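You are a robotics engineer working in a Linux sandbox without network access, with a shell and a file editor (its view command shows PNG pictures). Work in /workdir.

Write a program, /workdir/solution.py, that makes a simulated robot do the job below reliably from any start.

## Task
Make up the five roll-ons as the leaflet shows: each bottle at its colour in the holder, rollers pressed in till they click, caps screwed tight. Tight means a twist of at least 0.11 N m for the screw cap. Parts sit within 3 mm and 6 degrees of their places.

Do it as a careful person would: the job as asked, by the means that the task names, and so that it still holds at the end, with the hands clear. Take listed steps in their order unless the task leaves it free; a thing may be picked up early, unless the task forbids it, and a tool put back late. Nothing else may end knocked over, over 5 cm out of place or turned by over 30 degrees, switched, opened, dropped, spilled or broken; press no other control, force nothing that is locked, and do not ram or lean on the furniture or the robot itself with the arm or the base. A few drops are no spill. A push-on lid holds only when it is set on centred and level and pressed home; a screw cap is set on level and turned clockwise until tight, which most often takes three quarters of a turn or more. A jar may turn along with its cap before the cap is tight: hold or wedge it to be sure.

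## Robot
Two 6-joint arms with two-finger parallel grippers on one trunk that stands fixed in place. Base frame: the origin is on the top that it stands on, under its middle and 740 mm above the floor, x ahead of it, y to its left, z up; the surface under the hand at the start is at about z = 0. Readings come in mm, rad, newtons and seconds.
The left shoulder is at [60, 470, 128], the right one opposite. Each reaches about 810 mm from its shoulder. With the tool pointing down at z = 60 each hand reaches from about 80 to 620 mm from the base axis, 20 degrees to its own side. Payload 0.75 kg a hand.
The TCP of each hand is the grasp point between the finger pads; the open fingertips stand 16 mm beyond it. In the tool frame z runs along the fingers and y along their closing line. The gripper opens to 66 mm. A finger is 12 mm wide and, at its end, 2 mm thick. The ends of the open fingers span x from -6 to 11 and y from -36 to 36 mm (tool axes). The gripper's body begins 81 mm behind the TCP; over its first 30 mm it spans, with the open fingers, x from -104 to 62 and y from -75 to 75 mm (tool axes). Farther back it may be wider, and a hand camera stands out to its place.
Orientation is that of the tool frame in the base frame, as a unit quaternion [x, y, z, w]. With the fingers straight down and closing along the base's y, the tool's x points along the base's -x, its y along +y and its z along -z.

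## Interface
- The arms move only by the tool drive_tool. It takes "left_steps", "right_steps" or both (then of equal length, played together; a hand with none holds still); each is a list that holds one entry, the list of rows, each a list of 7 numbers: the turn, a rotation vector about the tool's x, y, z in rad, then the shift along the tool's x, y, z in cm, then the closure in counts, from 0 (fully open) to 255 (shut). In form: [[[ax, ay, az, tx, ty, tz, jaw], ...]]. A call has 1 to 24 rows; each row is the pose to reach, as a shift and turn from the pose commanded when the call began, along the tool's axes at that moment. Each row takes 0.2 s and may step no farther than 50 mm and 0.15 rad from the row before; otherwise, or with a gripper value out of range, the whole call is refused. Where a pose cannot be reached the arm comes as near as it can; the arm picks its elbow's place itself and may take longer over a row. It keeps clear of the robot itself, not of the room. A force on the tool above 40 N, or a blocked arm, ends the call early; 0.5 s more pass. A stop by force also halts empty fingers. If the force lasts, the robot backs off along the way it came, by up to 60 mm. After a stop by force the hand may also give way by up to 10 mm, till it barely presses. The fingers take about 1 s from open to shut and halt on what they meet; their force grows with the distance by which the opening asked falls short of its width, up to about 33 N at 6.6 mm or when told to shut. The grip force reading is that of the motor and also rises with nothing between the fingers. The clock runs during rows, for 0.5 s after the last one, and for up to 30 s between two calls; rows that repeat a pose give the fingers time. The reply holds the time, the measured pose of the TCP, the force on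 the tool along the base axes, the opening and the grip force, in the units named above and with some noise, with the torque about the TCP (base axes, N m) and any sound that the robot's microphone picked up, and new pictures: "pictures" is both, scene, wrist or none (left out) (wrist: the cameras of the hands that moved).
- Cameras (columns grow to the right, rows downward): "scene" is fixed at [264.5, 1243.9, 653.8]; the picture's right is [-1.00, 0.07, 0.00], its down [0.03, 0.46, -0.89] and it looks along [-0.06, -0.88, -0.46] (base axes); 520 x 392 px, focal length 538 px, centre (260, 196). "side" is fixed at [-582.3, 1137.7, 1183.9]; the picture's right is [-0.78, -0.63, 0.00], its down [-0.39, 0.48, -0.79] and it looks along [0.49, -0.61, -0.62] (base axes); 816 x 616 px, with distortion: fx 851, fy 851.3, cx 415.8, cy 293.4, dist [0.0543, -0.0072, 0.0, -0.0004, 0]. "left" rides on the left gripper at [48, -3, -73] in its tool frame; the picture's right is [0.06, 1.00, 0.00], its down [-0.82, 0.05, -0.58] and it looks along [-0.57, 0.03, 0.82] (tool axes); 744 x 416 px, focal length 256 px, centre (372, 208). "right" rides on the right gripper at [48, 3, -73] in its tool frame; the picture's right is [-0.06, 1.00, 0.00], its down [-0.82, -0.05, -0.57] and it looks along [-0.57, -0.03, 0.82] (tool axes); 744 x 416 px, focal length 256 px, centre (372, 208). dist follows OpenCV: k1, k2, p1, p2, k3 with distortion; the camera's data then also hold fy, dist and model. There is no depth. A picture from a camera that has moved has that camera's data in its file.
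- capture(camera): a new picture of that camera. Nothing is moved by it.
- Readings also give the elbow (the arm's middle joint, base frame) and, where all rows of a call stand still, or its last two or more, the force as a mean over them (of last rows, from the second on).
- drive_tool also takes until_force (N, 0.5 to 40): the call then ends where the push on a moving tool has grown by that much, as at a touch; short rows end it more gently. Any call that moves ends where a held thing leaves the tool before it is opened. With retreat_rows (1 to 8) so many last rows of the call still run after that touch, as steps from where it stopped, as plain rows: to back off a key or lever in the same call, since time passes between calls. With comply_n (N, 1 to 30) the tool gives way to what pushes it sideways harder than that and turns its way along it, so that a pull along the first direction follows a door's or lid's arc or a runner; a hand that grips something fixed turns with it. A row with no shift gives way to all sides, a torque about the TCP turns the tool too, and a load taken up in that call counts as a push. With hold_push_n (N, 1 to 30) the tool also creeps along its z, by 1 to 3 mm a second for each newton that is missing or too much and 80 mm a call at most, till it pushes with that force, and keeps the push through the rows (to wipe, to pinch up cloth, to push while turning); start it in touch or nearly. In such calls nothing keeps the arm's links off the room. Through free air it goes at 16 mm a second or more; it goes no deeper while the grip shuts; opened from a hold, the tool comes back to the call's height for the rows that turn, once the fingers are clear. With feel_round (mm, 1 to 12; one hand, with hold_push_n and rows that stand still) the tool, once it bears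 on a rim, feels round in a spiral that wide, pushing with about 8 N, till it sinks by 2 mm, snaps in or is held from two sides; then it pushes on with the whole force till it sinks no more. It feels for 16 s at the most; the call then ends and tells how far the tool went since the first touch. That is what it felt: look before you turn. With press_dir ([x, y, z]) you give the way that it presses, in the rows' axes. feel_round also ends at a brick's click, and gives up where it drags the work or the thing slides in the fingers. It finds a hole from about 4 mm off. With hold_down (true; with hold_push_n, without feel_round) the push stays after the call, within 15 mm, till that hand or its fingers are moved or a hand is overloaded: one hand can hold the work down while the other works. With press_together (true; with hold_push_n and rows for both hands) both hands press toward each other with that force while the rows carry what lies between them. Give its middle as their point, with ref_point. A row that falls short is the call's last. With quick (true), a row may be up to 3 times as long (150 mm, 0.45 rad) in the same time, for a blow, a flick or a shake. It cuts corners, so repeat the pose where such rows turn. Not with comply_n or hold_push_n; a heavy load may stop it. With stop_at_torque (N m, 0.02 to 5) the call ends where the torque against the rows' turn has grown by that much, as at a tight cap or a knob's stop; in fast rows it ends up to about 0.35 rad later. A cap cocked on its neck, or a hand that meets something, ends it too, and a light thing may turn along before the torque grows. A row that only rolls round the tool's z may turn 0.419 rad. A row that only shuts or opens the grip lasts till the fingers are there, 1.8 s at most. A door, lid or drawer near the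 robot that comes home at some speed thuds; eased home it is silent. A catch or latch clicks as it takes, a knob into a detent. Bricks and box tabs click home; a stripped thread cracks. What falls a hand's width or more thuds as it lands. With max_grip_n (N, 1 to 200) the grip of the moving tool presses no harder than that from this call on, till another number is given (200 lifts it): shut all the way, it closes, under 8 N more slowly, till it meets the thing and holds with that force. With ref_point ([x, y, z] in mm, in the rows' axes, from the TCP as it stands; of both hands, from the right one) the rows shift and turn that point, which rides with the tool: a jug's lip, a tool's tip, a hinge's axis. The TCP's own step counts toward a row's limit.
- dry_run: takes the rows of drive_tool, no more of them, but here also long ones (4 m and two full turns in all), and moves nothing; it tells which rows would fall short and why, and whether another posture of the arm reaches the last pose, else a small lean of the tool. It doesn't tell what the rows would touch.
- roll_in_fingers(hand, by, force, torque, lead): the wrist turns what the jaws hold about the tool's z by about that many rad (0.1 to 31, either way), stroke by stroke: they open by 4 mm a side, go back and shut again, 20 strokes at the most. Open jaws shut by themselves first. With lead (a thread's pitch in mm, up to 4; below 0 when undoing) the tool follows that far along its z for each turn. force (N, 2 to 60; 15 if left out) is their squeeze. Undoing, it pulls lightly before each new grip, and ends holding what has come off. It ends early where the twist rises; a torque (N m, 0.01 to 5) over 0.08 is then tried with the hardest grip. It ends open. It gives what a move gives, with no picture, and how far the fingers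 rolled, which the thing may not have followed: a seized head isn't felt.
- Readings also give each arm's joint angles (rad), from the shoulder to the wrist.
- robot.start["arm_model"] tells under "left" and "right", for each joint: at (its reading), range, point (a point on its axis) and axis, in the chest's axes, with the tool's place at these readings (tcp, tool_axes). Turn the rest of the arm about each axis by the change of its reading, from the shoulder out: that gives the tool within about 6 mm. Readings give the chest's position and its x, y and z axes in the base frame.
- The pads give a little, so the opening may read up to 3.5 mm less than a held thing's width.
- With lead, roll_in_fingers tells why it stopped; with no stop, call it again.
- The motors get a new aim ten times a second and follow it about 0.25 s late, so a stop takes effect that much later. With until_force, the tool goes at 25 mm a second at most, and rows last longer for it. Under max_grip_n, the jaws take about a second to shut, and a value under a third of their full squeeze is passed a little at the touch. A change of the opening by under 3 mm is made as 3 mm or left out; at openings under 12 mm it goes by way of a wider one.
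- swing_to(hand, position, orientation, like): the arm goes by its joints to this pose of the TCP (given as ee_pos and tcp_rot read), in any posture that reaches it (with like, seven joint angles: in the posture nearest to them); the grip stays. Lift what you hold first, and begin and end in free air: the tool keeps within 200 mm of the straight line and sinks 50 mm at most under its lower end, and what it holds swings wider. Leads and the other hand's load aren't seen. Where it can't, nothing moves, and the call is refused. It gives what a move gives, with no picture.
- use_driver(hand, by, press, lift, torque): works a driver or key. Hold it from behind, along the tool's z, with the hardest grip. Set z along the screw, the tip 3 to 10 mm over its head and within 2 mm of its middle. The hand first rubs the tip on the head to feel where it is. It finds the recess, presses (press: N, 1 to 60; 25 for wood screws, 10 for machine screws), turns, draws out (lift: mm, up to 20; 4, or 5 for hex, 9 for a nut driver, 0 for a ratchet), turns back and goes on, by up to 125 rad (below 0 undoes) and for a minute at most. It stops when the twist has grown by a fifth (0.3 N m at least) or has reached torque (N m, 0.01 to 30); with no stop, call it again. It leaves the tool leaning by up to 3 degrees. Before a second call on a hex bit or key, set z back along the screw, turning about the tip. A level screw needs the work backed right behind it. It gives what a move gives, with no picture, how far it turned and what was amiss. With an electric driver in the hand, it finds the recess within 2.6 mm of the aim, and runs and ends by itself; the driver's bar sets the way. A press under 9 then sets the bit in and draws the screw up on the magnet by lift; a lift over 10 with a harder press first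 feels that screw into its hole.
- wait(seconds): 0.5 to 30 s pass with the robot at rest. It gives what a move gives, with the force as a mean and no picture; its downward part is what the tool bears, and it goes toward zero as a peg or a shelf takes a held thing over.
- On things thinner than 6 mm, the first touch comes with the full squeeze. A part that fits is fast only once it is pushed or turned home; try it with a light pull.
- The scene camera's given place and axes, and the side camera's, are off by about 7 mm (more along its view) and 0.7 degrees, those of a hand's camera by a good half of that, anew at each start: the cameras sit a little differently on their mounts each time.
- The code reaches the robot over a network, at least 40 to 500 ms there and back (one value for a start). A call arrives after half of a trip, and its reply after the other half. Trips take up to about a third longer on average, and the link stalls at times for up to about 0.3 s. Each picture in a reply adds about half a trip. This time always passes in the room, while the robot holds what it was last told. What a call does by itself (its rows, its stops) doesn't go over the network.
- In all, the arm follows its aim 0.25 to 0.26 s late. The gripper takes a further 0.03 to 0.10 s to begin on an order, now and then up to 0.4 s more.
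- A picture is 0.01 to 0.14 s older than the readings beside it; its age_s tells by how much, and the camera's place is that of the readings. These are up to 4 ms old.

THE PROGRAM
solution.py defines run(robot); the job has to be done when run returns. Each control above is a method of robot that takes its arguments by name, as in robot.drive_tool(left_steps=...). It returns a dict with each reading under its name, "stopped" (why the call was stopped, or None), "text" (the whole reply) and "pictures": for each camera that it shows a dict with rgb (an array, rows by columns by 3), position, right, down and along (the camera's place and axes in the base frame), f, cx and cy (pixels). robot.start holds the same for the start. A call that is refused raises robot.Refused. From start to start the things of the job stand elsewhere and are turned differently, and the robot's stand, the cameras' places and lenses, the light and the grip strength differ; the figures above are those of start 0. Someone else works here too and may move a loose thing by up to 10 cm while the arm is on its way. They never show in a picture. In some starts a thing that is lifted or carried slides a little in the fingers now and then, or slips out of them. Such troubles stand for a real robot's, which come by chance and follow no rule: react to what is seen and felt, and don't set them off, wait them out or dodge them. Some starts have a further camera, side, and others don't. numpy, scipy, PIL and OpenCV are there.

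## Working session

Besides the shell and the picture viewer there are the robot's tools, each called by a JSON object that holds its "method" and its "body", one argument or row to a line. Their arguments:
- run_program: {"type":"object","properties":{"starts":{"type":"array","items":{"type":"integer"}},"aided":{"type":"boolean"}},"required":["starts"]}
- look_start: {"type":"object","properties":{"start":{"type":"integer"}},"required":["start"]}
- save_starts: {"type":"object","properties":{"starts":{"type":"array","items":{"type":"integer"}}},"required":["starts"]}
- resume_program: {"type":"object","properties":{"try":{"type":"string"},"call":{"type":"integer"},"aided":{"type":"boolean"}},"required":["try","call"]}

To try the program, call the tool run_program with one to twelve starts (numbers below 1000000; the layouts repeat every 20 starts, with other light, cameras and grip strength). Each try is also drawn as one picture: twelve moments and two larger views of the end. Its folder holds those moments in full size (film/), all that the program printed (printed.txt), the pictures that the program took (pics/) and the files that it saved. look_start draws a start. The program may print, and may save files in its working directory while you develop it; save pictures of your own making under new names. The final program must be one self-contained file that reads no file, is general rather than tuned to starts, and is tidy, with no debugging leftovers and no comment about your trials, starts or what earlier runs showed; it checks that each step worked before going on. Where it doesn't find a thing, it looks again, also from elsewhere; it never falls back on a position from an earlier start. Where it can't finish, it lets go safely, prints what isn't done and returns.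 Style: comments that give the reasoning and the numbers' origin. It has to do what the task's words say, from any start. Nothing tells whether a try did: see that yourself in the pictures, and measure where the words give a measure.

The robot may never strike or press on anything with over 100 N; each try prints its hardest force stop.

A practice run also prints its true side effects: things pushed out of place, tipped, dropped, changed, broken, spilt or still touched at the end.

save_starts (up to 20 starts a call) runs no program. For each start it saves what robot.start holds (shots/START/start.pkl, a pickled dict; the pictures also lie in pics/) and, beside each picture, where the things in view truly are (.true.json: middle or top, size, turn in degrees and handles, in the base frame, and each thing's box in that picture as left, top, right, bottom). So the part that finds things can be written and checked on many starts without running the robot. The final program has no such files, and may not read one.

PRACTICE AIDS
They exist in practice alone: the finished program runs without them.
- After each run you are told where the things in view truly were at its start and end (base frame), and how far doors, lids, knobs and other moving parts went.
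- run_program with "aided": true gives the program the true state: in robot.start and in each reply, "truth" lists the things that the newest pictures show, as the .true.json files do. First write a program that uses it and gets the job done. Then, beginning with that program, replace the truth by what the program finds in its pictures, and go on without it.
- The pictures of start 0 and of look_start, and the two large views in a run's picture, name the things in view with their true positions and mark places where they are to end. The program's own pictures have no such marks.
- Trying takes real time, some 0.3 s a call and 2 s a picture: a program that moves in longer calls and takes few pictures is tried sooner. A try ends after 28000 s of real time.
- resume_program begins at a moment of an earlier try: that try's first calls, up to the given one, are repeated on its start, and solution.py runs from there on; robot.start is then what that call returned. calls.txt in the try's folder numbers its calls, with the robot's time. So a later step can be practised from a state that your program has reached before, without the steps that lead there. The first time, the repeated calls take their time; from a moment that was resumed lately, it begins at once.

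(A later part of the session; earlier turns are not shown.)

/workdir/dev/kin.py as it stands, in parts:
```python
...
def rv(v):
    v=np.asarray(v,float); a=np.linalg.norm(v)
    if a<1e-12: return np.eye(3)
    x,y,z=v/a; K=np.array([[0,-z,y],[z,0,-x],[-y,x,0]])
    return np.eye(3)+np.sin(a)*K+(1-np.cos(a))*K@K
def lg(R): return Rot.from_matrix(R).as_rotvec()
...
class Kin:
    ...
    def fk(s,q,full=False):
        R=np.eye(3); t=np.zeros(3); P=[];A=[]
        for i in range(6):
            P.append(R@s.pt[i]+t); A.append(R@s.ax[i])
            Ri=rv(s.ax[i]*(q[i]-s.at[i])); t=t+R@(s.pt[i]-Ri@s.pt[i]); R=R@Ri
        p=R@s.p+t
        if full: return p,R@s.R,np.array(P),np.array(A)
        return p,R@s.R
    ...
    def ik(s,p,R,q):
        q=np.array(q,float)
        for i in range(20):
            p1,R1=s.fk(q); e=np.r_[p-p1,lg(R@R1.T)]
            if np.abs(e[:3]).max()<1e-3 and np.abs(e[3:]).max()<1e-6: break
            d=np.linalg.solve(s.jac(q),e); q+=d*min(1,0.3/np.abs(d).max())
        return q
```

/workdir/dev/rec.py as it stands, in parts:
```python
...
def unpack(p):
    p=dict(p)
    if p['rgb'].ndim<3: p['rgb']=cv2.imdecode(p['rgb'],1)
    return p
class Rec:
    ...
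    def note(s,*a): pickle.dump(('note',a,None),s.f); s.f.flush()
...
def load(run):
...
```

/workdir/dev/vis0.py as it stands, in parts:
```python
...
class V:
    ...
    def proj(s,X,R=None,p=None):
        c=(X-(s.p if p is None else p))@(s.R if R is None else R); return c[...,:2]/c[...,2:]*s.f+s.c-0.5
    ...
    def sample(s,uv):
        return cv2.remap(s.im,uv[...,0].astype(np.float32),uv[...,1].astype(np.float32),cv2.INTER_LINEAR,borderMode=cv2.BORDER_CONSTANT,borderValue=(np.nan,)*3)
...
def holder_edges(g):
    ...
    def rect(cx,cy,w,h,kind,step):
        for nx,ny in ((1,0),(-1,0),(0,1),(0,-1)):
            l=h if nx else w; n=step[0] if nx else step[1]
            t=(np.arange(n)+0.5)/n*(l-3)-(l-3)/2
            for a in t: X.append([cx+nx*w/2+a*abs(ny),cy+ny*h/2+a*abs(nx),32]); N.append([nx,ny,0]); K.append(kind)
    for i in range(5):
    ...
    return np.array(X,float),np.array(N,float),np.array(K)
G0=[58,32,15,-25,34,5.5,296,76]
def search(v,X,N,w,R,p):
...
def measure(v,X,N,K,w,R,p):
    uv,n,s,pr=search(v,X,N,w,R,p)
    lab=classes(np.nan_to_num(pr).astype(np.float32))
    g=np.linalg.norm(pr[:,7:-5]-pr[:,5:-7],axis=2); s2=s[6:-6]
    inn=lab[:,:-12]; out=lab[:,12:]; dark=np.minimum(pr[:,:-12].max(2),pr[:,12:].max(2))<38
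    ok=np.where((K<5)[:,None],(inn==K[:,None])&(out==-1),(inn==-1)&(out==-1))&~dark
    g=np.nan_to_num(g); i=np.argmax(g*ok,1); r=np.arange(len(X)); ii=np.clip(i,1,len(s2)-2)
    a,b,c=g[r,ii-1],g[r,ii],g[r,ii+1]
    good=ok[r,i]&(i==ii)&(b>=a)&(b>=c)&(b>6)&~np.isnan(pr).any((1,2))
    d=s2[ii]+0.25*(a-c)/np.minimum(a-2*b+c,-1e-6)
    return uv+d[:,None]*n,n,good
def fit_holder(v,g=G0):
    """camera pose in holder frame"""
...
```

```bash
cd /workdir/dev; cat > a5.py <<'E'
import sys,pickle; from rec import *; from vis0 import *
from scipy.optimize import least_squares
np.set_printoptions(precision=2,suppress=True,linewidth=200)
ALL=pickle.load(open('D.pkl','rb'))
def res(x):
    X,N,K=holder_edges([*x[:6],x[6],x[7]]); out=[]
    X[K<5,2]+=x[11]; X[K==6,2]+=x[12]
    for i,d in enumerate(D):
        R,p,obs,n,good=d['fit'][:5]
        def rr(y):
            c=(X[good]-p-y[:3])@(rv(y[3:])@R); u=c[:,:2]/c[:,2:]
            return np.sum((u*x[8]+x[9:11]-obs[good])*n[good],1)+x[13]*(K[good]<5)+x[14]*(K[good]==5)
        r=rr(np.zeros(6)); J=np.array([(rr(e*1e-5)-r)/1e-5 for e in np.eye(6)]).T
        out.append(r-J@np.linalg.lstsq(J,r,rcond=None)[0])
    return np.r_[np.concatenate(out),(x[0]-58)*1000,x[12]*1000]
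for run in ('003_start3','003_start6','003_start13'):
  for h in ('left','right'):
    D=[d for d in ALL if d['run']==run and d['h']==h]
    s=least_squares(res,[*G0,256,371.5,207.5,0,0,0,0],max_nfev=5); print(run,h,len(D),s.x,np.std(s.fun))
E
python3 a5.py
```

```text
003_start3 left 25 [ 58.    31.98  14.94 -24.55  34.65   5.83 295.92  75.78 255.43 371.7  207.48   0.38   0.     0.    -0.55] 0.25488323116794653
003_start3 right 12 [ 58.    32.12  15.05 -24.52  34.77   5.89 295.97  75.74 255.27 371.86 207.41   0.45   0.    -0.11  -0.54] 0.22429238733283596
003_start6 left 20 [ 58.    32.    14.97 -24.63  34.81   5.84 296.22  75.81 256.2  371.95 208.34   0.55   0.    -0.14  -0.62] 0.2698311379896532
003_start6 right 8 [ 58.    31.96  14.87 -24.62  34.92   5.83 296.01  75.55 253.89 371.19 206.78   0.48   0.     0.13  -0.81] 0.2794597193761344
003_start13 left 30 [ 58.    31.93  14.9  -24.72  34.73   5.82 295.94  75.58 255.5  371.31 206.33   0.51   0.     0.05  -0.52] 0.2754672670804868
003_start13 right 15 [ 58.    32.01  14.96 -24.89  34.66   5.67 296.2   75.95 258.69 371.11 208.9    0.33   0.    -0.04  -0.51] 0.2593864097344601
```

```bash
cd /workdir
cat > solution.py <<'E'
import numpy as np, sys
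sys.path.insert(0,'/workdir/dev')
from rec import Rec
from kin import *
DOWN=np.array([[-1.,0,0],[0,1,0],[0,0,-1]])
def run(robot):
    robot=Rec(robot); rng=np.random.default_rng(1); h='left'; K=Kin(robot.start,h)
    st={'q':K.at.copy()}
    def path(Q,**k):
        p0,R0=K.fk(st['q']); rows=[]
        for q in Q:
            p,R=K.fk(q); rows.append([*map(float,lg(R0.T@R)),*map(float,R0.T@(p-p0)/10),0])
        r=robot.drive_tool(left_steps=[rows],**k); st['q']=np.array(Q[-1])
        robot.note(tag,st['q'],K.ik(np.array(r[h+'_ee_pos']),Rot.from_quat(r[h+'_tcp_rot']).as_matrix(),st['q']),r[h+'_wrist_force'])
    def go(q,n,ease=False,hold=0):
        t=np.arange(1,n+1)/n
        if ease: t=1-(1-t)**2.5
        path([st['q']+(q-st['q'])*a for a in t]+[q]*hold)
    tag='init'
    for P in ([280,80,110],[200,250,110]):
        tag='init'; q0=K.ik(np.array(P,float),DOWN,st['q']); go(q0,12)
        tag='stair'
        for i in [1]*12+[-1]*24+[1]*24: go(st['q']+0.003*i,1)
        for tag,n,ease in (('fast',3,False),('slow',10,False),('ease',8,True)):
            for i in range(12):
                go(q0+rng.uniform(-0.06,0.06,6),n,ease)
        tag='wait'; go(st['q'],10); go(st['q'],20)
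E
```

```text
(no output)
```

{"method": "run_program", "body": {
  "starts": [7]
}}

```text
start 7: the program ran to its end; ended at 267 s after 198 calls; force stops 0; side effects: none; picture: runs/004_start7/film.png
truly, at the start (base frame, mm): capping holder middle [237.0, 106.0, 16.0], turned -86.0 degrees; red scent bottle middle [316.0, 433.0, 40.0], turned -69.0 degrees; yellow scent bottle middle [293.0, 492.0, 40.0], turned -69.0 degrees; green scent bottle middle [269.0, 380.0, 40.0], turned -69.0 degrees; blue scent bottle middle [340.0, 373.0, 40.0], turned -69.0 degrees; purple scent bottle middle [245.0, 439.0, 40.0], turned -69.0 degrees; ball roller middle [296.0, -107.0, 24.0], turned -95.0 degrees; screw cap middle [358.0, -113.0, 21.0], turned -95.0 degrees; ball roller middle [292.0, -155.0, 24.0], turned -95.0 degrees; screw cap middle [354.0, -161.0, 21.0], turned -95.0 degrees; ball roller middle [288.0, -203.0, 24.0], turned -95.0 degrees; screw cap middle [350.0, -208.0, 21.0], turned -95.0 degrees; ball roller middle [284.0, -251.0, 24.0], turned -95.0 degrees; screw cap middle [346.0, -256.0, 21.0], turned -95.0 degrees; ball roller middle [280.0, -299.0, 24.0], turned -95.0 degrees; screw cap middle [342.0, -304.0, 21.0], turned -95.0 degrees
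truly, at the end (base frame, mm): capping holder middle [237.0, 106.0, 16.0], turned -86.0 degrees; red scent bottle middle [316.0, 433.0, 40.0], turned -69.0 degrees; yellow scent bottle middle [293.0, 492.0, 40.0], turned -69.0 degrees; green scent bottle middle [269.0, 380.0, 40.0], turned -69.0 degrees; blue scent bottle middle [340.0, 373.0, 40.0], turned -69.0 degrees; purple scent bottle middle [245.0, 439.0, 40.0], turned -69.0 degrees; ball roller middle [296.0, -107.0, 24.0], turned -95.0 degrees; screw cap middle [358.0, -113.0, 21.0], turned -95.0 degrees; ball roller middle [292.0, -155.0, 24.0], turned -95.0 degrees; screw cap middle [354.0, -161.0, 21.0], turned -95.0 degrees; ball roller middle [288.0, -203.0, 24.0], turned -95.0 degrees; screw cap middle [350.0, -208.0, 21.0], turned -95.0 degrees; ball roller middle [284.0, -251.0, 24.0], turned -95.0 degrees; screw cap middle [346.0, -256.0, 21.0], turned -95.0 degrees; ball roller middle [280.0, -299.0, 24.0], turned -95.0 degrees; screw cap middle [342.0, -304.0, 21.0], turned -95.0 degrees
```

```bash
cd /workdir/dev; cat > plot.py <<'E'
import cv2,numpy as np
def plot(series,fn,w=1300,h=170,ylim=None):
    rows=[]
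    for name,ys in series:
        im=np.full((h,w,3),255,np.uint8); ys=[np.asarray(y,float) for y in ys]
        lo,hi=ylim or (min(np.nanmin(y) for y in ys),max(np.nanmax(y) for y in ys))
        f=lambda y:(h-8-(y-lo)/(hi-lo+1e-9)*(h-16))
        cv2.line(im,(0,int(f(0))),(w,int(f(0))),(200,200,200))
        for y,c in zip(ys,[(200,0,0),(0,0,220),(0,150,0),(0,0,0)]):
            P=np.c_[np.linspace(10,w-10,len(y)),f(y)].astype(np.int32); cv2.polylines(im,[P],False,c,1,cv2.LINE_AA)
            for p in P: cv2.circle(im,tuple(map(int,p)),2,c,-1)
        cv2.putText(im,f'{name} [{lo:.1f},{hi:.1f}]',(5,15),0,0.5,(0,0,0)); im[-1]=0; rows.append(im)
    cv2.imwrite(fn,np.vstack(rows))
E
cat > a6.py <<'E'
from rec import *; from plot import *
np.set_printoptions(precision=1,suppress=True,linewidth=200)
N=[k for n,k,r in load('004') if n=='note']
qc=np.array([n[1] for n in N]); q=np.array([n[2] for n in N]); tag=np.array([n[0] for n in N])
e=(qc-q)*1000; dq=np.r_[np.zeros((1,6)),np.diff(qc,axis=0)]*1000
plot([(f'j{j}',[e[:,j]]) for j in range(6)],'../v1.png',h=130)
for half in (0,1):
  for t in ('fast','slow','ease'):
    m=(tag==t)&((np.arange(len(N))>=len(N)//2)==half)
    print(half,t,*[f'| j{j} +{e[m&(dq[:,j]>25),j].mean():.1f}({e[m&(dq[:,j]>25),j].std():.1f}) {e[m&(dq[:,j]<-25),j].mean():.1f}({e[m&(dq[:,j]<-25),j].std():.1f})' for j in range(6)])
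print(e[-3:],e[96:99])
E
python3 a6.py 2>/dev/null
```

```text
0 fast | j0 +3.1(3.4) -7.6(2.0) | j1 +5.6(2.1) -17.8(1.7) | j2 +12.1(3.5) -6.5(3.1) | j3 +5.2(1.1) -0.9(0.2) | j4 +3.9(4.3) -3.3(2.9) | j5 +7.0(0.0) -9.0(3.2)
0 slow | j0 +4.0(1.9) -8.4(0.9) | j1 +6.5(2.2) -16.1(1.2) | j2 +7.0(1.2) -8.2(3.7) | j3 +7.6(1.6) 2.2(3.0) | j4 +3.4(1.4) 0.9(2.4) | j5 +1.2(2.0) -6.9(1.5)
0 ease | j0 +5.8(1.3) -8.2(0.2) | j1 +4.5(2.7) -16.7(2.8) | j2 +4.5(4.6) -3.7(1.4) | j3 +5.8(0.8) 1.8(1.4) | j4 +4.0(4.0) -3.6(2.4) | j5 +3.0(2.1) -6.3(1.6)
1 fast | j0 +-1.2(3.7) -9.5(2.8) | j1 +6.1(1.5) -7.4(2.7) | j2 +2.2(3.4) -13.8(3.1) | j3 +4.6(2.3) -0.8(3.5) | j4 +13.6(4.3) 8.1(1.4) | j5 +2.5(3.3) -11.4(5.1)
1 slow | j0 +5.0(0.8) -8.9(3.1) | j1 +6.8(3.4) -7.6(2.8) | j2 +0.8(1.7) -14.9(1.8) | j3 +5.0(1.4) -0.0(2.5) | j4 +13.0(1.9) 8.0(0.5) | j5 +-3.1(0.2) -7.7(2.4)
1 ease | j0 +2.6(2.1) -7.6(2.6) | j1 +7.0(1.5) -5.8(3.9) | j2 +-0.9(0.8) -11.9(1.0) | j3 +7.3(0.5) -1.2(1.6) | j4 +15.6(3.2) 8.6(1.9) | j5 +-0.8(2.1) -5.9(2.7)
[[-8.6 -0.7 -2.4  0.6 15.7 -7.3]
 [-8.2  0.1 -3.6  0.6 16.  -7. ]
 [-7.6  1.1 -4.2  1.8 13.9 -6.8]] [[-8.3  3.9 -2.2  5.3  0.3  4.1]
 [-7.7  3.4 -1.4  5.3  0.   2.6]
 [-6.6  2.3  0.1  4.3  1.4  4. ]]
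```

View /workdir/v1.png

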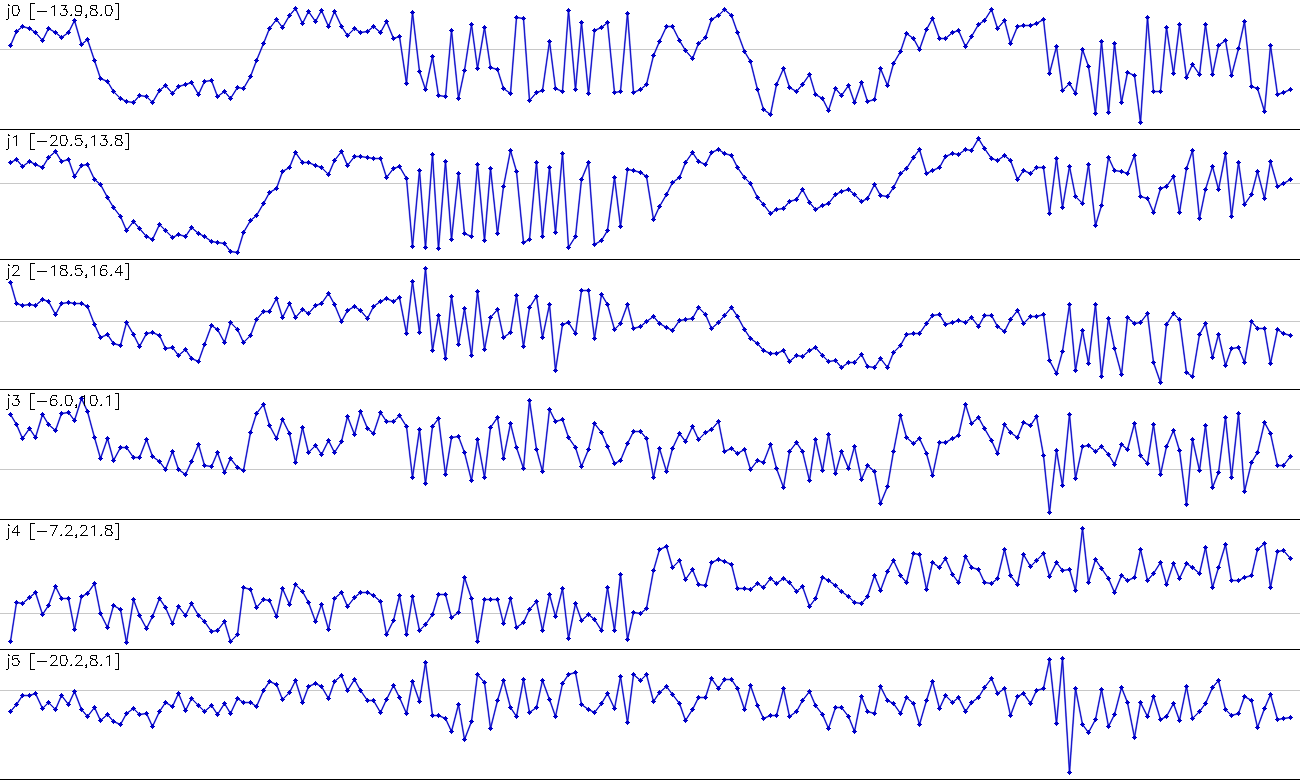

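```bash
cd /workdir; python3 - <<'E'
import cv2,numpy as np
def g(im): return (255*(im/255.)**0.55).astype(np.uint8)
a=cv2.imread('pics/e_holder.png')[140:330,170:560]; b=cv2.imread('pics/e_shut.png')[150:340,170:560]
cv2.imwrite('v1.jpg',cv2.resize(g(np.vstack([a,b])),None,fx=3,fy=3,interpolation=cv2.INTER_CUBIC))
E
```

```text
(no output)
```

View /workdir/v1.jpg

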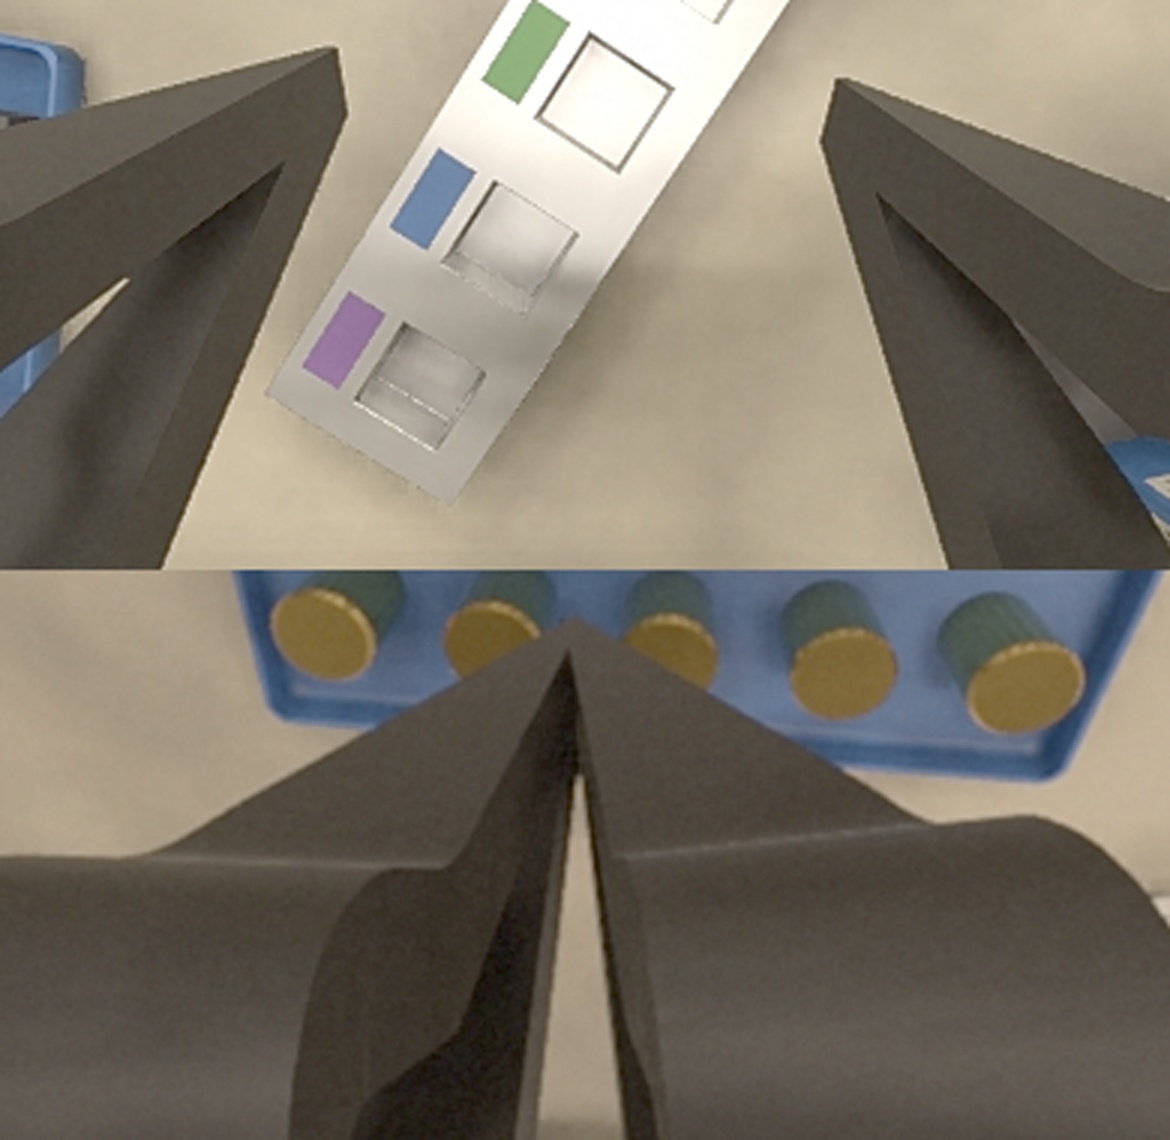

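```bash
cd /workdir
cat > dev/core.py <<'E'
import cv2
import numpy as np
from scipy.spatial.transform import Rotation

UP = np.array([0.0, 0.0, 1.0])
DOWN = np.diag([-1.0, 1.0, -1.0])

def rot(v):
    return cv2.Rodrigues(np.asarray(v, float))[0]

def rotvec(R):
    return Rotation.from_matrix(R).as_rotvec()

def unit(v):
    return v / np.linalg.norm(v, axis=-1, keepdims=True)

def upright(yaw, lean=0.0):
    return rot(UP * yaw) @ rot([0, lean, 0]) @ DOWN

def wrap(a, period=2 * np.pi):
    return (a + period / 2) % period - period / 2

def nearest_rotation(M):
    u, _, vt = np.linalg.svd(M)
    return u @ vt

MOUNT = {'left': (np.array([47.6, -3.0, -72.9]), rot([-0.4900, -0.4619, 1.4592])),
         'right': (np.array([47.8, 3.0, -73.2]), rot([-0.4690, -0.4978, 1.5740]))}
JOINTS = [0, 1, 3, 4, 5, 6]
SLACK = np.array([5, 8, 6, 2, 2, 3]) * 1e-3

class Arm:
    def __init__(self, robot, side):
        self.robot, self.side = robot, side
        model = robot.start['arm_model'][side]
        chest = np.array(robot.start['chest position'])
        chest = np.round(chest)
        self.at = np.array(model['at'])[JOINTS]
        self.points = np.array(model['point'])[JOINTS] + chest
        self.axes = unit(np.array(model['axis'])[JOINTS])
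        self.limits = np.array(model['range'])[JOINTS]
        self.tool = np.array(model['tcp']) + chest, nearest_rotation(np.array(model['tool_axes']).T)
        self.shoulder = self.points[1]
        self.error = np.zeros(12)
        self.jaw = 0
        self.aim = self.at.copy()
        self.read(robot.start)

    def chain(self, q):
        R, t, points, axes = np.eye(3), np.zeros(3), [], []
        for point, axis, turn in zip(self.points, self.axes, q - self.at):
            points.append(R @ point + t)
            axes.append(R @ axis)
            step = rot(axis * turn)
            t = t + R @ (point - step @ point)
            R = R @ step
        p = R @ self.tool[0] + t
        axes = np.array(axes)
        return p, R @ self.tool[1], np.vstack([np.cross(axes, p - np.array(points)).T, axes.T])

    def fk(self, q):
        return self.chain(q)[:2]

    def ik(self, p, R, q):
        q = np.array(q, float)
        for _ in range(40):
            p1, R1, J = self.chain(q)
            miss = np.r_[p - p1, rotvec(R @ R1.T)]
            if np.abs(miss[:3]).max() < 0.01 and np.abs(miss[3:]).max() < 1e-5:
                return q
            step = np.linalg.lstsq(J, miss, rcond=None)[0]
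            q += step * min(1.0, 0.3 / np.abs(step).max())
        return None

    def read(self, reply):
        self.reply = reply
        q = np.array(reply[self.side + '_joint angles'])[JOINTS]
        exact = self.ik(np.array(reply[self.side + '_ee_pos']),
                        Rotation.from_quat(reply[self.side + '_tcp_rot']).as_matrix(), q)
        self.q = q if exact is None else exact
        self.aim = self.q + np.clip(self.aim - self.q, -SLACK, SLACK)
        self.gap = reply[self.side + '_finger_gap']
        self.force = np.array(reply[self.side + '_wrist_force'])
        return reply

    def pose(self):
        return self.fk(self.q + self.error[:6])

    def solve(self, p, R):
        """Motor angles for a true pose, or None."""
        out = np.array(p[:2]) - self.shoulder[:2]
        seed = np.array([np.arctan2(out[1], out[0]) * self.axes[0, 2], 0.3, 1.2, 0, 1.6, 0])
        seed[5] = rotvec(self.fk(seed)[1].T @ R)[2] * np.sign(self.axes[5] @ self.tool[1][:, 2])
        q = self.ik(np.asarray(p, float), R, seed)
        if q is None:
            return None
        q = wrap(q - self.error[:6])
        margin = np.array([0.1, 0.05, 0.1, 0.1, 0.04, 0.05])
        ok = np.all(q > self.limits[:, 0] + margin) and np.all(q < self.limits[:, 1] - margin)
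        return q if ok else None

    def rows(self, aims):
        p0, R0 = self.fk(self.aim)
        rows = []
        for aim in aims:
            p, R = self.fk(aim)
            rows.append([*map(float, rotvec(R0.T @ R)), *map(float, R0.T @ (p - p0) / 10), self.jaw])
        return rows

    def play(self, aims, **options):
        reply = self.robot.drive_tool(**{self.side + '_steps': [self.rows(aims)]}, **options)
        self.aim = aims[-1]
        return self.read(reply)

    def line(self, goal, step):
        (p0, R0), (p1, R1) = self.fk(self.q), self.fk(goal)
        spin = goal[5] - self.q[5]
        count = int(np.ceil(max(np.linalg.norm(p1 - p0) / step, 1e-6,
                                np.abs(goal - self.q)[[0, 3, 5]].sum() / 0.12 + np.linalg.norm(R1[:, 2] - R0[:, 2]) / 0.12)))
        path = []
        for t in np.arange(1, count + 1) / count:
            q = self.q + t * (goal - self.q)
            exact = self.ik(p0 + t * (p1 - p0), self.fk(q)[1], q)
            path.append(q if exact is None else exact)
        return path

    def go(self, goal, step=30.0, **options):
        """Straight to these motor angles, each joint led by its friction band."""
        path = self.line(goal, step)
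        before, lead, aims = self.q, self.aim - self.q, []
        for q in path:
            moving = np.abs(q - before) > 0.0008 / len(path)
            lead = np.where(moving, np.sign(q - before) * SLACK, lead)
            aims.append(q + lead)
            before = q
        while len(aims) > 20:
            self.play(aims[:20], **{k: v for k, v in options.items() if k != 'pictures'})
            aims = aims[20:]
            if self.reply['stopped']:
                return self.reply
        return self.play(aims, **options)

    def move(self, p, R, step=30.0, within=None, **options):
        goal = self.solve(p, R)
        if goal is None:
            raise ValueError('out of reach %s' % (p,))
        self.go(goal, step, **options)
        for _ in range(6 if within else 0):
            miss = self.pose()[0] - p
            if np.linalg.norm(miss * [1, 1, 0.5]) < within or self.reply['stopped']:
                break
            self.go(goal, step, **options)
        return self.reply

    def grip(self, gap, **options):
        self.jaw = int(round(255 * (1 - gap / 66.0)))
        return self.play([self.aim] * 2, **options)
E
cat > solution.py <<'E'
import numpy as np, sys
sys.path.insert(0,'/workdir/dev')
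from rec import Rec
from core import *
def run(robot):
    robot=Rec(robot); rng=np.random.default_rng(2); T=robot.start['truth']
    H=[t for t in T if 'holder' in t['name']][0]
    c=np.array(H['centre'][:2]); a=np.radians(H['yaw']); u=np.array([np.cos(a),np.sin(a)])
    A={h:Arm(robot,h) for h in ('left','right')}
    A['right'].move([250,-330,230],DOWN)
    for h,arm in A.items():
        sg=1 if h=='left' else -1
        arm.move([280,sg*40,200],DOWN)
        n=0; yaws=np.linspace(-2.9,1.2,16)*sg
        while n<16:
            p=np.r_[c+u*rng.uniform(-100,100)+rng.uniform(-30,30,2),rng.uniform(95,170)]
            R=upright(yaws[n],rng.uniform(-0.1,0.4)*(n%2))
            if p[0]>320 or np.linalg.norm(p[:2])<210 or np.linalg.norm(p[:2]-arm.shoulder[:2])>560 or arm.solve(p,R) is None: continue
            n0=robot.n
            arm.move(p,R,within=0.7); robot.note('miss',h,robot.n-n0,arm.pose()[0]-p); robot.capture(camera=h); n+=1
        arm.move([*arm.pose()[0][:2],200],DOWN)
        arm.move([170,sg*150,120],upright(sg*1.0,0.3))
        robot.note('fingers',h)
        for g in (66,56,46,36,26,16,0,66):
            arm.grip(g); arm.read(robot.wait(seconds=1)); robot.capture(camera=h)
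        robot.note('parts',h)
        arm.move([200,sg*250,200],DOWN)
        if h=='left':
            t=[t for t in T if 'green' in t['name']][0]; y=np.radians(t['yaw']+90); f=np.array([np.cos(y),np.sin(y),0]); p=np.r_[t['centre'][:2],0]
            for back,z,lean in ((0,130,0),(0,100,0),(-30,100,0.2),(40,90,-0.1),(45,60,-0.2),(45,40,-0.3)):
                if back>0: arm.move(p-back*f+[0,0,110],upright(y,lean))
                arm.move(p-back*f+[0,0,z],upright(y,lean),within=1.5); robot.capture(camera=h)
            arm.move(p-45*f+[0,0,150],upright(y,lean))
        else:
            for nm in ('ball roller','screw cap'):
                t=sorted([t for t in T if nm in t['name']],key=lambda t:t['centre'][1])[-2]; p=np.r_[t['centre'][:2],0]
                for back,z,lean in ((0,100,0),(0,65,0),(-30,70,0.2),(30,65,-0.3)):
                    arm.move(p+[-back,0,z],upright(0,lean),within=1.5); robot.capture(camera=h)
        arm.move([250,sg*330,230],DOWN)
E
```

```text
(no output)
```

{"method": "run_program", "body": {
  "starts": [8,11,14],
  "aided": true
}}

```text
start 8: the program crashed; ended at 234 s after 247 calls; force stops 0; side effects: none; picture: runs/005_start8/film.png
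truly, at the start (base frame, mm): capping holder middle [202.0, 67.0, 16.0], turned 48.0 degrees; red scent bottle middle [305.0, 347.0, 40.0], turned -96.0 degrees; yellow scent bottle middle [311.0, 410.0, 40.0], turned -96.0 degrees; green scent bottle middle [238.0, 321.0, 40.0], turned -96.0 degrees; blue scent bottle middle [299.0, 283.0, 40.0], turned -96.0 degrees; purple scent bottle middle [244.0, 385.0, 40.0], turned -96.0 degrees; ball roller middle [219.0, -137.0, 24.0], turned -93.0 degrees; screw cap middle [281.0, -140.0, 21.0], turned -93.0 degrees; ball roller middle [217.0, -185.0, 24.0], turned -93.0 degrees; screw cap middle [279.0, -188.0, 21.0], turned -93.0 degrees; ball roller middle [214.0, -233.0, 24.0], turned -93.0 degrees; screw cap middle [276.0, -236.0, 21.0], turned -93.0 degrees; ball roller middle [212.0, -280.0, 24.0], turned -93.0 degrees; screw cap middle [274.0, -284.0, 21.0], turned -93.0 degrees; ball roller middle [209.0, -328.0, 24.0], turned -93.0 degrees; screw cap middle [271.0, -332.0, 21.0], turned -93.0 degrees
truly, at the end (base frame, mm): capping holder middle [202.0, 67.0, 16.0], turned 48.0 degrees; red scent bottle middle [305.0, 347.0, 40.0], turned -96.0 degrees; yellow scent bottle middle [311.0, 410.0, 40.0], turned -96.0 degrees; green scent bottle middle [238.0, 321.0, 40.0], turned -96.0 degrees; blue scent bottle middle [299.0, 283.0, 40.0], turned -96.0 degrees; purple scent bottle middle [244.0, 385.0, 40.0], turned -96.0 degrees; ball roller middle [219.0, -137.0, 24.0], turned -93.0 degrees; screw cap middle [281.0, -140.0, 21.0], turned -93.0 degrees; ball roller middle [217.0, -185.0, 24.0], turned -93.0 degrees; screw cap middle [279.0, -188.0, 21.0], turned -93.0 degrees; ball roller middle [214.0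, -233.0, 24.0], turned -93.0 degrees; screw cap middle [276.0, -236.0, 21.0], turned -93.0 degrees; ball roller middle [212.0, -280.0, 24.0], turned -93.0 degrees; screw cap middle [274.0, -284.0, 21.0], turned -93.0 degrees; ball roller middle [209.0, -328.0, 24.0], turned -93.0 degrees; screw cap middle [271.0, -332.0, 21.0], turned -93.0 degrees
Traceback (most recent call last):
  File "solution.py", line 21, in run
    arm.move([*arm.pose()[0][:2],200],DOWN)
    ~~~~~~~~^^^^^^^^^^^^^^^^^^^^^^^^^^^^^^^
  File "/workdir/dev/core.py", line 146, in move
    raise ValueError('out of reach %s' % (p,))
ValueError: out of reach [np.float64(207.69988124164848), np.float64(53.09965019910925), 200]

start 11: the program ran to its end; ended at 288 s after 304 calls; force stops 0; side effects: none; picture: runs/005_start11/film.png
truly, at the start (base frame, mm): capping holder middle [255.0, 68.0, 16.0], turned 142.0 degrees; red scent bottle middle [345.0, 389.0, 40.0], turned -77.0 degrees; yellow scent bottle middle [330.0, 451.0, 40.0], turned -77.0 degrees; green scent bottle middle [290.0, 343.0, 40.0], turned -77.0 degrees; blue scent bottle middle [360.0, 326.0, 40.0], turned -77.0 degrees; purple scent bottle middle [275.0, 405.0, 40.0], turned -77.0 degrees; ball roller middle [330.0, -173.0, 24.0], turned -85.0 degrees; screw cap middle [392.0, -168.0, 21.0], turned -85.0 degrees; ball roller middle [335.0, -221.0, 24.0], turned -85.0 degrees; screw cap middle [396.0, -215.0, 21.0], turned -85.0 degrees; ball roller middle [339.0, -269.0, 24.0], turned -85.0 degrees; screw cap middle [401.0, -263.0, 21.0], turned -85.0 degrees; ball roller middle [344.0, -317.0, 24.0], turned -85.0 degrees; screw cap middle [405.0, -311.0, 21.0], turned -85.0 degrees; ball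 roller middle [348.0, -365.0, 24.0], turned -85.0 degrees; screw cap middle [410.0, -359.0, 21.0], turned -85.0 degrees
truly, at the end (base frame, mm): capping holder middle [255.0, 68.0, 16.0], turned 142.0 degrees; red scent bottle middle [345.0, 389.0, 40.0], turned -77.0 degrees; yellow scent bottle middle [330.0, 451.0, 40.0], turned -77.0 degrees; green scent bottle middle [290.0, 343.0, 40.0], turned -77.0 degrees; blue scent bottle middle [360.0, 326.0, 40.0], turned -77.0 degrees; purple scent bottle middle [275.0, 405.0, 40.0], turned -77.0 degrees; ball roller middle [330.0, -173.0, 24.0], turned -85.0 degrees; screw cap middle [392.0, -168.0, 21.0], turned -85.0 degrees; ball roller middle [335.0, -221.0, 24.0], turned -85.0 degrees; screw cap middle [396.0, -215.0, 21.0], turned -85.0 degrees; ball roller middle [339.0, -269.0, 24.0], turned -85.0 degrees; screw cap middle [401.0, -263.0, 21.0], turned -85.0 degrees; ball roller middle [344.0, -317.0, 24.0], turned -85.0 degrees; screw cap middle [405.0, -311.0, 21.0], turned -85.0 degrees; ball roller middle [348.0, -365.0, 24.0], turned -85.0 degrees; screw cap middle [410.0, -359.0, 21.0], turned -85.0 degrees

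start 14: the program ran to its end; ended at 260 s after 263 calls; force stops 0; side effects: none; picture: runs/005_start14/film.png
truly, at the start (base frame, mm): capping holder middle [260.0, 91.0, 16.0], turned 32.0 degrees; red scent bottle middle [378.0, 361.0, 40.0], turned -63.0 degrees; yellow scent bottle middle [350.0, 418.0, 40.0], turned -63.0 degrees; green scent bottle middle [335.0, 303.0, 40.0], turned -63.0 degrees; blue scent bottle middle [407.0, 303.0, 40.0], turned -63.0 degrees; purple scent bottle middle [307.0, 361.0, 40.0], turned -63.0 degrees; ball roller middle [324.0, -122.0, 24.0], turned -96.0 degrees; screw cap middle [385.0, -128.0, 21.0], turned -96.0 degrees; ball roller middle [319.0, -170.0, 24.0], turned -96.0 degrees; screw cap middle [381.0, -176.0, 21.0], turned -96.0 degrees; ball roller middle [314.0, -217.0, 24.0], turned -96.0 degrees; screw cap middle [376.0, -224.0, 21.0], turned -96.0 degrees; ball roller middle [309.0, -265.0, 24.0], turned -96.0 degrees; screw cap middle [371.0, -271.0, 21.0], turned -96.0 degrees; ball roller middle [304.0, -313.0, 24.0], turned -96.0 degrees; screw cap middle [366.0, -319.0, 21.0], turned -96.0 degrees
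truly, at the end (base frame, mm): capping holder middle [260.0, 91.0, 16.0], turned 32.0 degrees; red scent bottle middle [378.0, 361.0, 40.0], turned -63.0 degrees; yellow scent bottle middle [350.0, 418.0, 40.0], turned -63.0 degrees; green scent bottle middle [335.0, 303.0, 40.0], turned -63.0 degrees; blue scent bottle middle [407.0, 303.0, 40.0], turned -63.0 degrees; purple scent bottle middle [307.0, 361.0, 40.0], turned -63.0 degrees; ball roller middle [324.0, -122.0, 24.0], turned -96.0 degrees; screw cap middle [385.0, -128.0, 21.0], turned -96.0 degrees; ball roller middle [319.0, -170.0, 24.0], turned -96.0 degrees; screw cap middle [381.0, -176.0, 21.0], turned -96.0 degrees; ball roller middle [314.0, -217.0, 24.0], turned -96.0 degrees; screw cap middle [376.0, -224.0, 21.0], turned -96.0 degrees; ball roller middle [309.0, -265.0, 24.0], turned -96.0 degrees; screw cap middle [371.0, -271.0, 21.0], turned -96.0 degrees; ball roller middle [304.0, -313.0, 24.0], turned -96.0 degrees; screw cap middle [366.0, -319.0, 21.0], turned -96.0 degrees
```

```bash
cd /workdir/dev; python3 - <<'E'
from rec import *
np.set_printoptions(precision=1,suppress=True,linewidth=200)
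for run in ('005_start8','005_start11','005_start14'):
    N=[k for n,k,r in load(run) if n=='note' and k[0]=='miss']
    print([n[2] for n in N],np.round(np.array([np.linalg.norm(n[3][:2]) for n in N]),1))
E
python3 - <<'E'
import re
s=open('vis0.py').read()
s=s.replace('G0=[58,32,15,-25,34,5.5,296,76]','G0=[58,32,15,-24.6,34.7,5.85,296,76]').replace("cy+ny*h/2+a*abs(nx),32])","cy+ny*h/2+a*abs(nx),32+0.45*(kind<5)])").replace("return uv+d[:,None]*n,n,good","return uv+(d+0.55*(K==5))[:,None]*n,n,good")
open('vis0.py','w').write(s)
E
cat > fing.py <<'E'
from vis0 import *
from core import MOUNT
# finger lines in tool frame for the +y finger at gap 0: (point a, point b)
F0=np.array([[[6,2,16],[14,20,-24]],[[6,0,16],[-5,0,16]],[[-5,0,16],[-14,0,-40]]],float)
def fpts(F,gap,ts=((0.06,0.8,16),(0.25,0.75,6),(0.06,0.85,16))):
    X=[];T=[];I=[]
    for sg in(1,-1):
        for i,((a,b),(t0,t1,n)) in enumerate(zip(F,ts)):
            for t in np.linspace(t0,t1,n): X.append((a+t*(b-a)+[0,gap/2,0])*[1,sg,1]); T.append((b-a)*[1,sg,1]*sg*(1 if i==0 else -1)); I.append(i)
    return np.array(X),np.array(T),np.array(I)
def fmeasure(v,X,T,R,p,w):
    uv=v.proj(X,R,p); t=v.proj(X+0.001*T,R,p)-uv; t/=np.linalg.norm(t,axis=1)[:,None]; n=np.c_[t[:,1],-t[:,0]]
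    s=np.arange(-w-3,w+3.01,0.5)
    pr=np.nan_to_num(v.sample(uv[:,None]+s[None,:,None]*n[:,None])).mean(2)
    g=pr[:,7:-5]-pr[:,5:-7]; s2=s[6:-6]; ok=(pr[:,:-12]<0.5*pr[:,12:])&(pr[:,:-12]<60)&(pr[:,12:]>50)
    i=np.argmax(g*ok,1); r=np.arange(len(X)); ii=np.clip(i,1,len(s2)-2); a,b,c=g[r,ii-1],g[r,ii],g[r,ii+1]
    good=ok[r,i]&(i==ii)&(b>=a)&(b>=c)&(b>6)
    d=s2[ii]+0.25*(a-c)/np.minimum(a-2*b+c,-1e-6)
    return uv+d[:,None]*n,n,good
E
cat > a7.py <<'E'
import pickle; from rec import *; from fing import *
np.set_printoptions(precision=2,suppress=True,linewidth=200)
FD=[];D=[]
for run in ('003_start3','003_start6','003_start13','005_start8','005_start11','005_start14'):
    L=load(run); st=L[0][2]; last=st; mode='holder'; cnt={'left':0,'right':0}
    for name,k,r in L[1:]:
        if name=='note':
            mode={'miss':'holder'}.get(k[0],k[0]); continue
        if 'left_ee_pos' in r: last=r
        for h,pic in r.get('pictures',{}).items():
            v=V(unpack(pic)); cnt[h]+=1
            if mode=='fingers' or (mode=='holder' and cnt[h]%4==0):
                if last[h+'_finger_gap']>30: FD.append(dict(run=run,h=h,gap=last[h+'_finger_gap'],pic=pic,mode=mode))
            if mode!='holder': continue
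            f=fit_holder(v)
            if f is None or f[6]<3: continue
            D.append(dict(run=run,h=h,R=v.R,p=v.p,fit=f,last={k:v for k,v in last.items() if k!='pictures'}))
pickle.dump((D,FD),open('D2.pkl','wb'))
print([d['gap'] for d in FD if d['mode']=='fingers'][:10])
ims=[]
for d in [d for d in FD if d['mode']=='fingers'][0:4:3]:
    v=V(unpack(d['pic'])); X,T,I=fpts(F0,d['gap']); p,R=MOUNT[d['h']]
    obs,n,good=fmeasure(v,X,T,R,p,20); im=v.rgb[:,:,::-1].copy()
    for u,o,nn,g in zip(v.proj(X,R,p),obs,n,good):
        cv2.line(im,tuple(map(int,u)),tuple(map(int,u+4*nn)),(0,0,255))
        if g: cv2.circle(im,tuple(map(int,o+.5)),1,(0,255,0))
    ims.append(im)
cv2.imwrite('../v1.jpg',np.vstack(ims))
E
python3 a7.py
```

```text
[8, 1, 6, 2, 1, 2, 7, 6, 7, 7, 5, 3, 2, 7, 7, 3, 5, 7, 7, 7, 1, 7, 6, 2, 7, 7, 7, 5, 2, 2, 7, 7] [0.9 0.1 0.7 0.4 0.4 0.5 1.4 0.4 1.3 0.7 0.  0.6 0.3 0.8 0.7 0.4 0.7 2.3 1.9 1.  0.3 0.9 0.4 0.6 0.7 1.2 0.4 0.4 0.5 0.4 1.  1.4]
[8, 7, 1, 2, 7, 4, 7, 4, 7, 7, 7, 2, 7, 2, 1, 3, 8, 7, 7, 7, 7, 7, 3, 7, 5, 7, 3, 7, 7, 3, 3, 1] [0.8 0.5 0.5 0.4 0.8 0.7 0.7 0.5 1.3 0.4 1.7 0.6 0.7 0.2 0.3 0.7 1.1 1.5 1.1 0.4 0.3 0.9 0.4 0.9 0.5 1.8 0.4 0.8 0.4 0.6 0.3 0.6]
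[2, 2, 2, 3, 5, 7, 2, 3, 4, 3, 2, 2, 7, 7, 4, 2, 8, 5, 4, 4, 1, 7, 5, 2, 7, 1, 2, 7, 7, 2, 3, 7] [0.6 0.7 0.3 0.4 0.5 0.6 0.2 0.6 0.3 0.3 0.3 0.1 0.4 0.2 0.5 0.3 0.9 0.6 0.6 0.3 0.5 1.4 0.6 0.3 1.7 0.4 0.5 1.  0.7 0.5 0.6 1.1]
[66.1, 56.0, 45.8, 36.0, 66.1, 66.1, 56.0, 45.8, 36.0, 65.8]
```

View /workdir/v1.jpg

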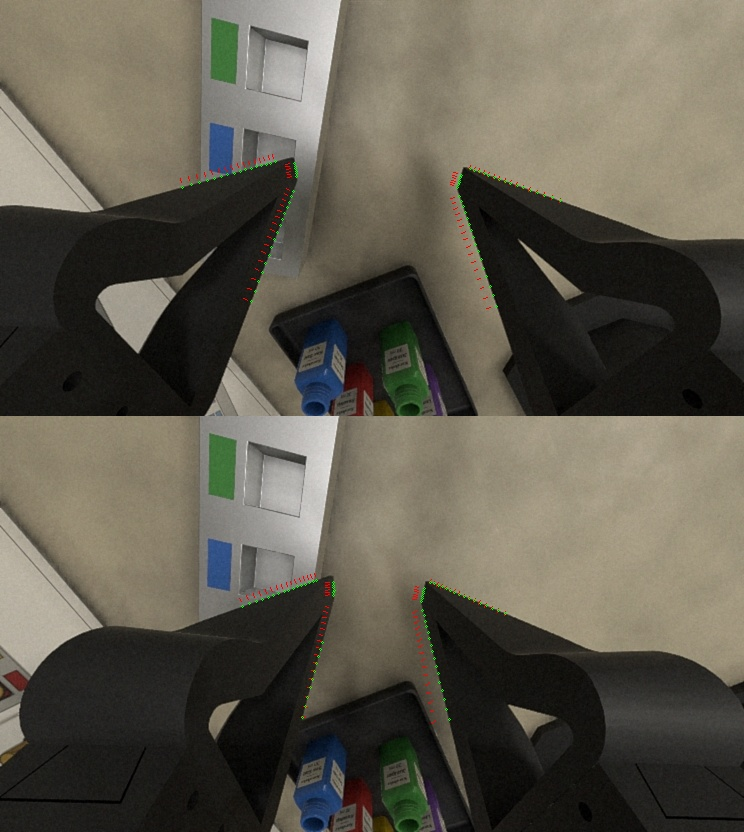

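```bash
cd /workdir/dev; cat > a8.py <<'E'
import pickle; from rec import *; from fing import *; import core
from scipy.optimize import least_squares
from scipy.sparse import lil_matrix
np.set_printoptions(precision=2,suppress=True,linewidth=220)
D,FD=pickle.load(open('D2.pkl','rb')); X,N,KK=holder_edges(G0)
class Dummy: pass
groups=sorted(set((d['run'],d['h']) for d in D)); G={}
starts={}
for run,h in groups:
    if run not in starts: starts[run]=load(run)[0][2]
    rb=Dummy(); rb.start=starts[run]; arm=core.Arm(rb,h); H=[t for t in rb.start['truth'] if 'holder' in t['name']][0]
    DD=[d for d in D if (d['run'],d['h'])==(run,h)]; pm,Rm=MOUNT[h]
    for d in DD:
        R=d['R']@Rm.T; p=d['p']-R@pm; d['q']=arm.ik(p,R,np.array(d['last'][h+'_joint angles'])[J6])
        R,p,obs,n,good=d['fit'][:5]
        def rr(y):
            c=(X[good]-p-y[:3])@(rv(y[3:])@R); return np.sum((c[:,:2]/c[:,2:]*256+[371.5,207.5]-obs[good])*n[good],1)
        r=rr(np.zeros(6)); J=np.array([(rr(e*1e-5)-r)/1e-5 for e in np.eye(6)]).T
        C=np.linalg.inv(J.T@J)*0.8**2; d['W']=np.linalg.cholesky(np.linalg.inv(C+np.diag([.3]*3+[.0015]*3)**2)).T
    FF=[d for d in FD if (d['run'],d['h'])==(run,h)]
    for d in FF: d['v']=V(unpack(d['pic'])); d['v'].rgb=None
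    G[run,h]=dict(arm=arm,H=H,DD=DD,FF=FF)
def mkF(f):
    F=F0.copy(); F[0,:,:2]+=f[0:4].reshape(2,2); F[1,:,1:]+=f[4:8].reshape(2,2); F[2,:,:2]+=f[8:12].reshape(2,2); return F
def cam(h,x): pm,Rm=MOUNT[h]; return pm+x[9:12],core.rot(x[12:15]/1000)@Rm
def herr(g,h,x):
    H=g['H']; Rh=rv([0,0,np.radians(H['yaw'])+x[2]/1000]); ph=np.r_[H['centre'][:2]+x[:2],0]; E=[]; pm,Rm=cam(h,x)
    for d in g['DD']:
        p,R=g['arm'].fk(d['q']+x[3:9]/1000); E.append(np.r_[Rh.T@(p+R@pm-ph)-d['fit'][1],cv2.Rodrigues(Rh.T@R@Rm@d['fit'][0].T)[0][:,0]])
    return np.array(E)
def ferr(g,h,x,F):
    pm,Rm=cam(h,x); out=[]
    for d in g['FF']:
        Xf,T,I=fpts(F,d['gap']); obs,n,good=d['m']; out.append(np.sum((d['v'].proj(Xf,Rm,pm)-obs)*n,1)[good])
    return np.concatenate(out)
sig=np.r_[.3,.3,5,[50]*6,[2.5]*3,[5]*3]
def gres(g,h,x,f): return np.r_[np.concatenate([d['W']@e for d,e in zip(g['DD'],herr(g,h,x))]),ferr(g,h,x,mkF(f))/1.0,x/sig]
xs={k:np.zeros(15) for k in G}; f=np.zeros(12)
for it,w in enumerate((22,22,10,5,3,3,3)):
    n=len(G)*15+12; Hs=np.zeros((n,n)); b=np.zeros(n)
    for i,(k,g) in enumerate(G.items()):
        pm,Rm=cam(k[1],xs[k])
        for d in g['FF']:
            Xf,T,I=fpts(mkF(f),d['gap']); d['m']=fmeasure(d['v'],Xf,T,Rm,pm,w)
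        z=np.r_[xs[k],f]; r=gres(g,k[1],z[:15],z[15:]); J=np.array([(gres(g,k[1],(z+e*1e-3)[:15],(z+e*1e-3)[15:])-r)/1e-3 for e in np.eye(27)]).T
        W=1/(1+(r/(20 if it<1 else 5 if it<3 else 2))**2); W[-15:]=1; idx=np.r_[np.arange(15)+15*i,np.arange(12)+n-12]
        Hs[np.ix_(idx,idx)]+=J.T@(J*W[:,None]); b[idx]+=J.T@(W*r)
    Hs[-12:,-12:]+=np.eye(12)/100; dx=-np.linalg.solve(Hs,b); f+=dx[-12:]
    for i,k in enumerate(G): xs[k]+=dx[15*i:15*i+15]
for k,g in G.items():
    x=xs[k]; E=herr(g,k[1],x); fe=ferr(g,k[1],x,mkF(f))
    print(k[0][4:],k[1],len(E),'sd',np.median(np.abs(E),0)*1.48*[1,1,1,1e3,1e3,1e3],'f %.2f'%(np.median(np.abs(fe))*1.48),'off',np.round(x[3:9]),'cam',x[9:15])
print(mkF(f).round(2).tolist(),np.sqrt(np.diag(np.linalg.inv(Hs)))[-12:])
pickle.dump((xs,mkF(f)),open('cal.pkl','wb'))
E
time python3 a8.py
```

```text
Traceback (most recent call last):
  File "/workdir/dev/a8.py", line 45, in <module>
    z=np.r_[xs[k],f]; r=gres(g,k[1],z[:15],z[15:]); J=np.array([(gres(g,k[1],(z+e*1e-3)[:15],(z+e*1e-3)[15:])-r)/1e-3 for e in np.eye(27)]).T
                        ~~~~^^^^^^^^^^^^^^^^^^^^^^
  File "/workdir/dev/a8.py", line 37, in gres
    def gres(g,h,x,f): return np.r_[np.concatenate([d['W']@e for d,e in zip(g['DD'],herr(g,h,x))]),ferr(g,h,x,mkF(f))/1.0,x/sig]
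                                                                                    ~~~~^^^^^^^
  File "/workdir/dev/a8.py", line 29, in herr
    p,R=g['arm'].fk(d['q']+x[3:9]/1000); E.append(np.r_[Rh.T@(p+R@pm-ph)-d['fit'][1],cv2.Rodrigues(Rh.T@R@Rm@d['fit'][0].T)[0][:,0]])
                    ~~~~~~^~~~~~~~~~~~
TypeError: unsupported operand type(s) for +: 'NoneType' and 'float'

real	0m1.978s
user	0m1.746s
sys	0m0.383s
```

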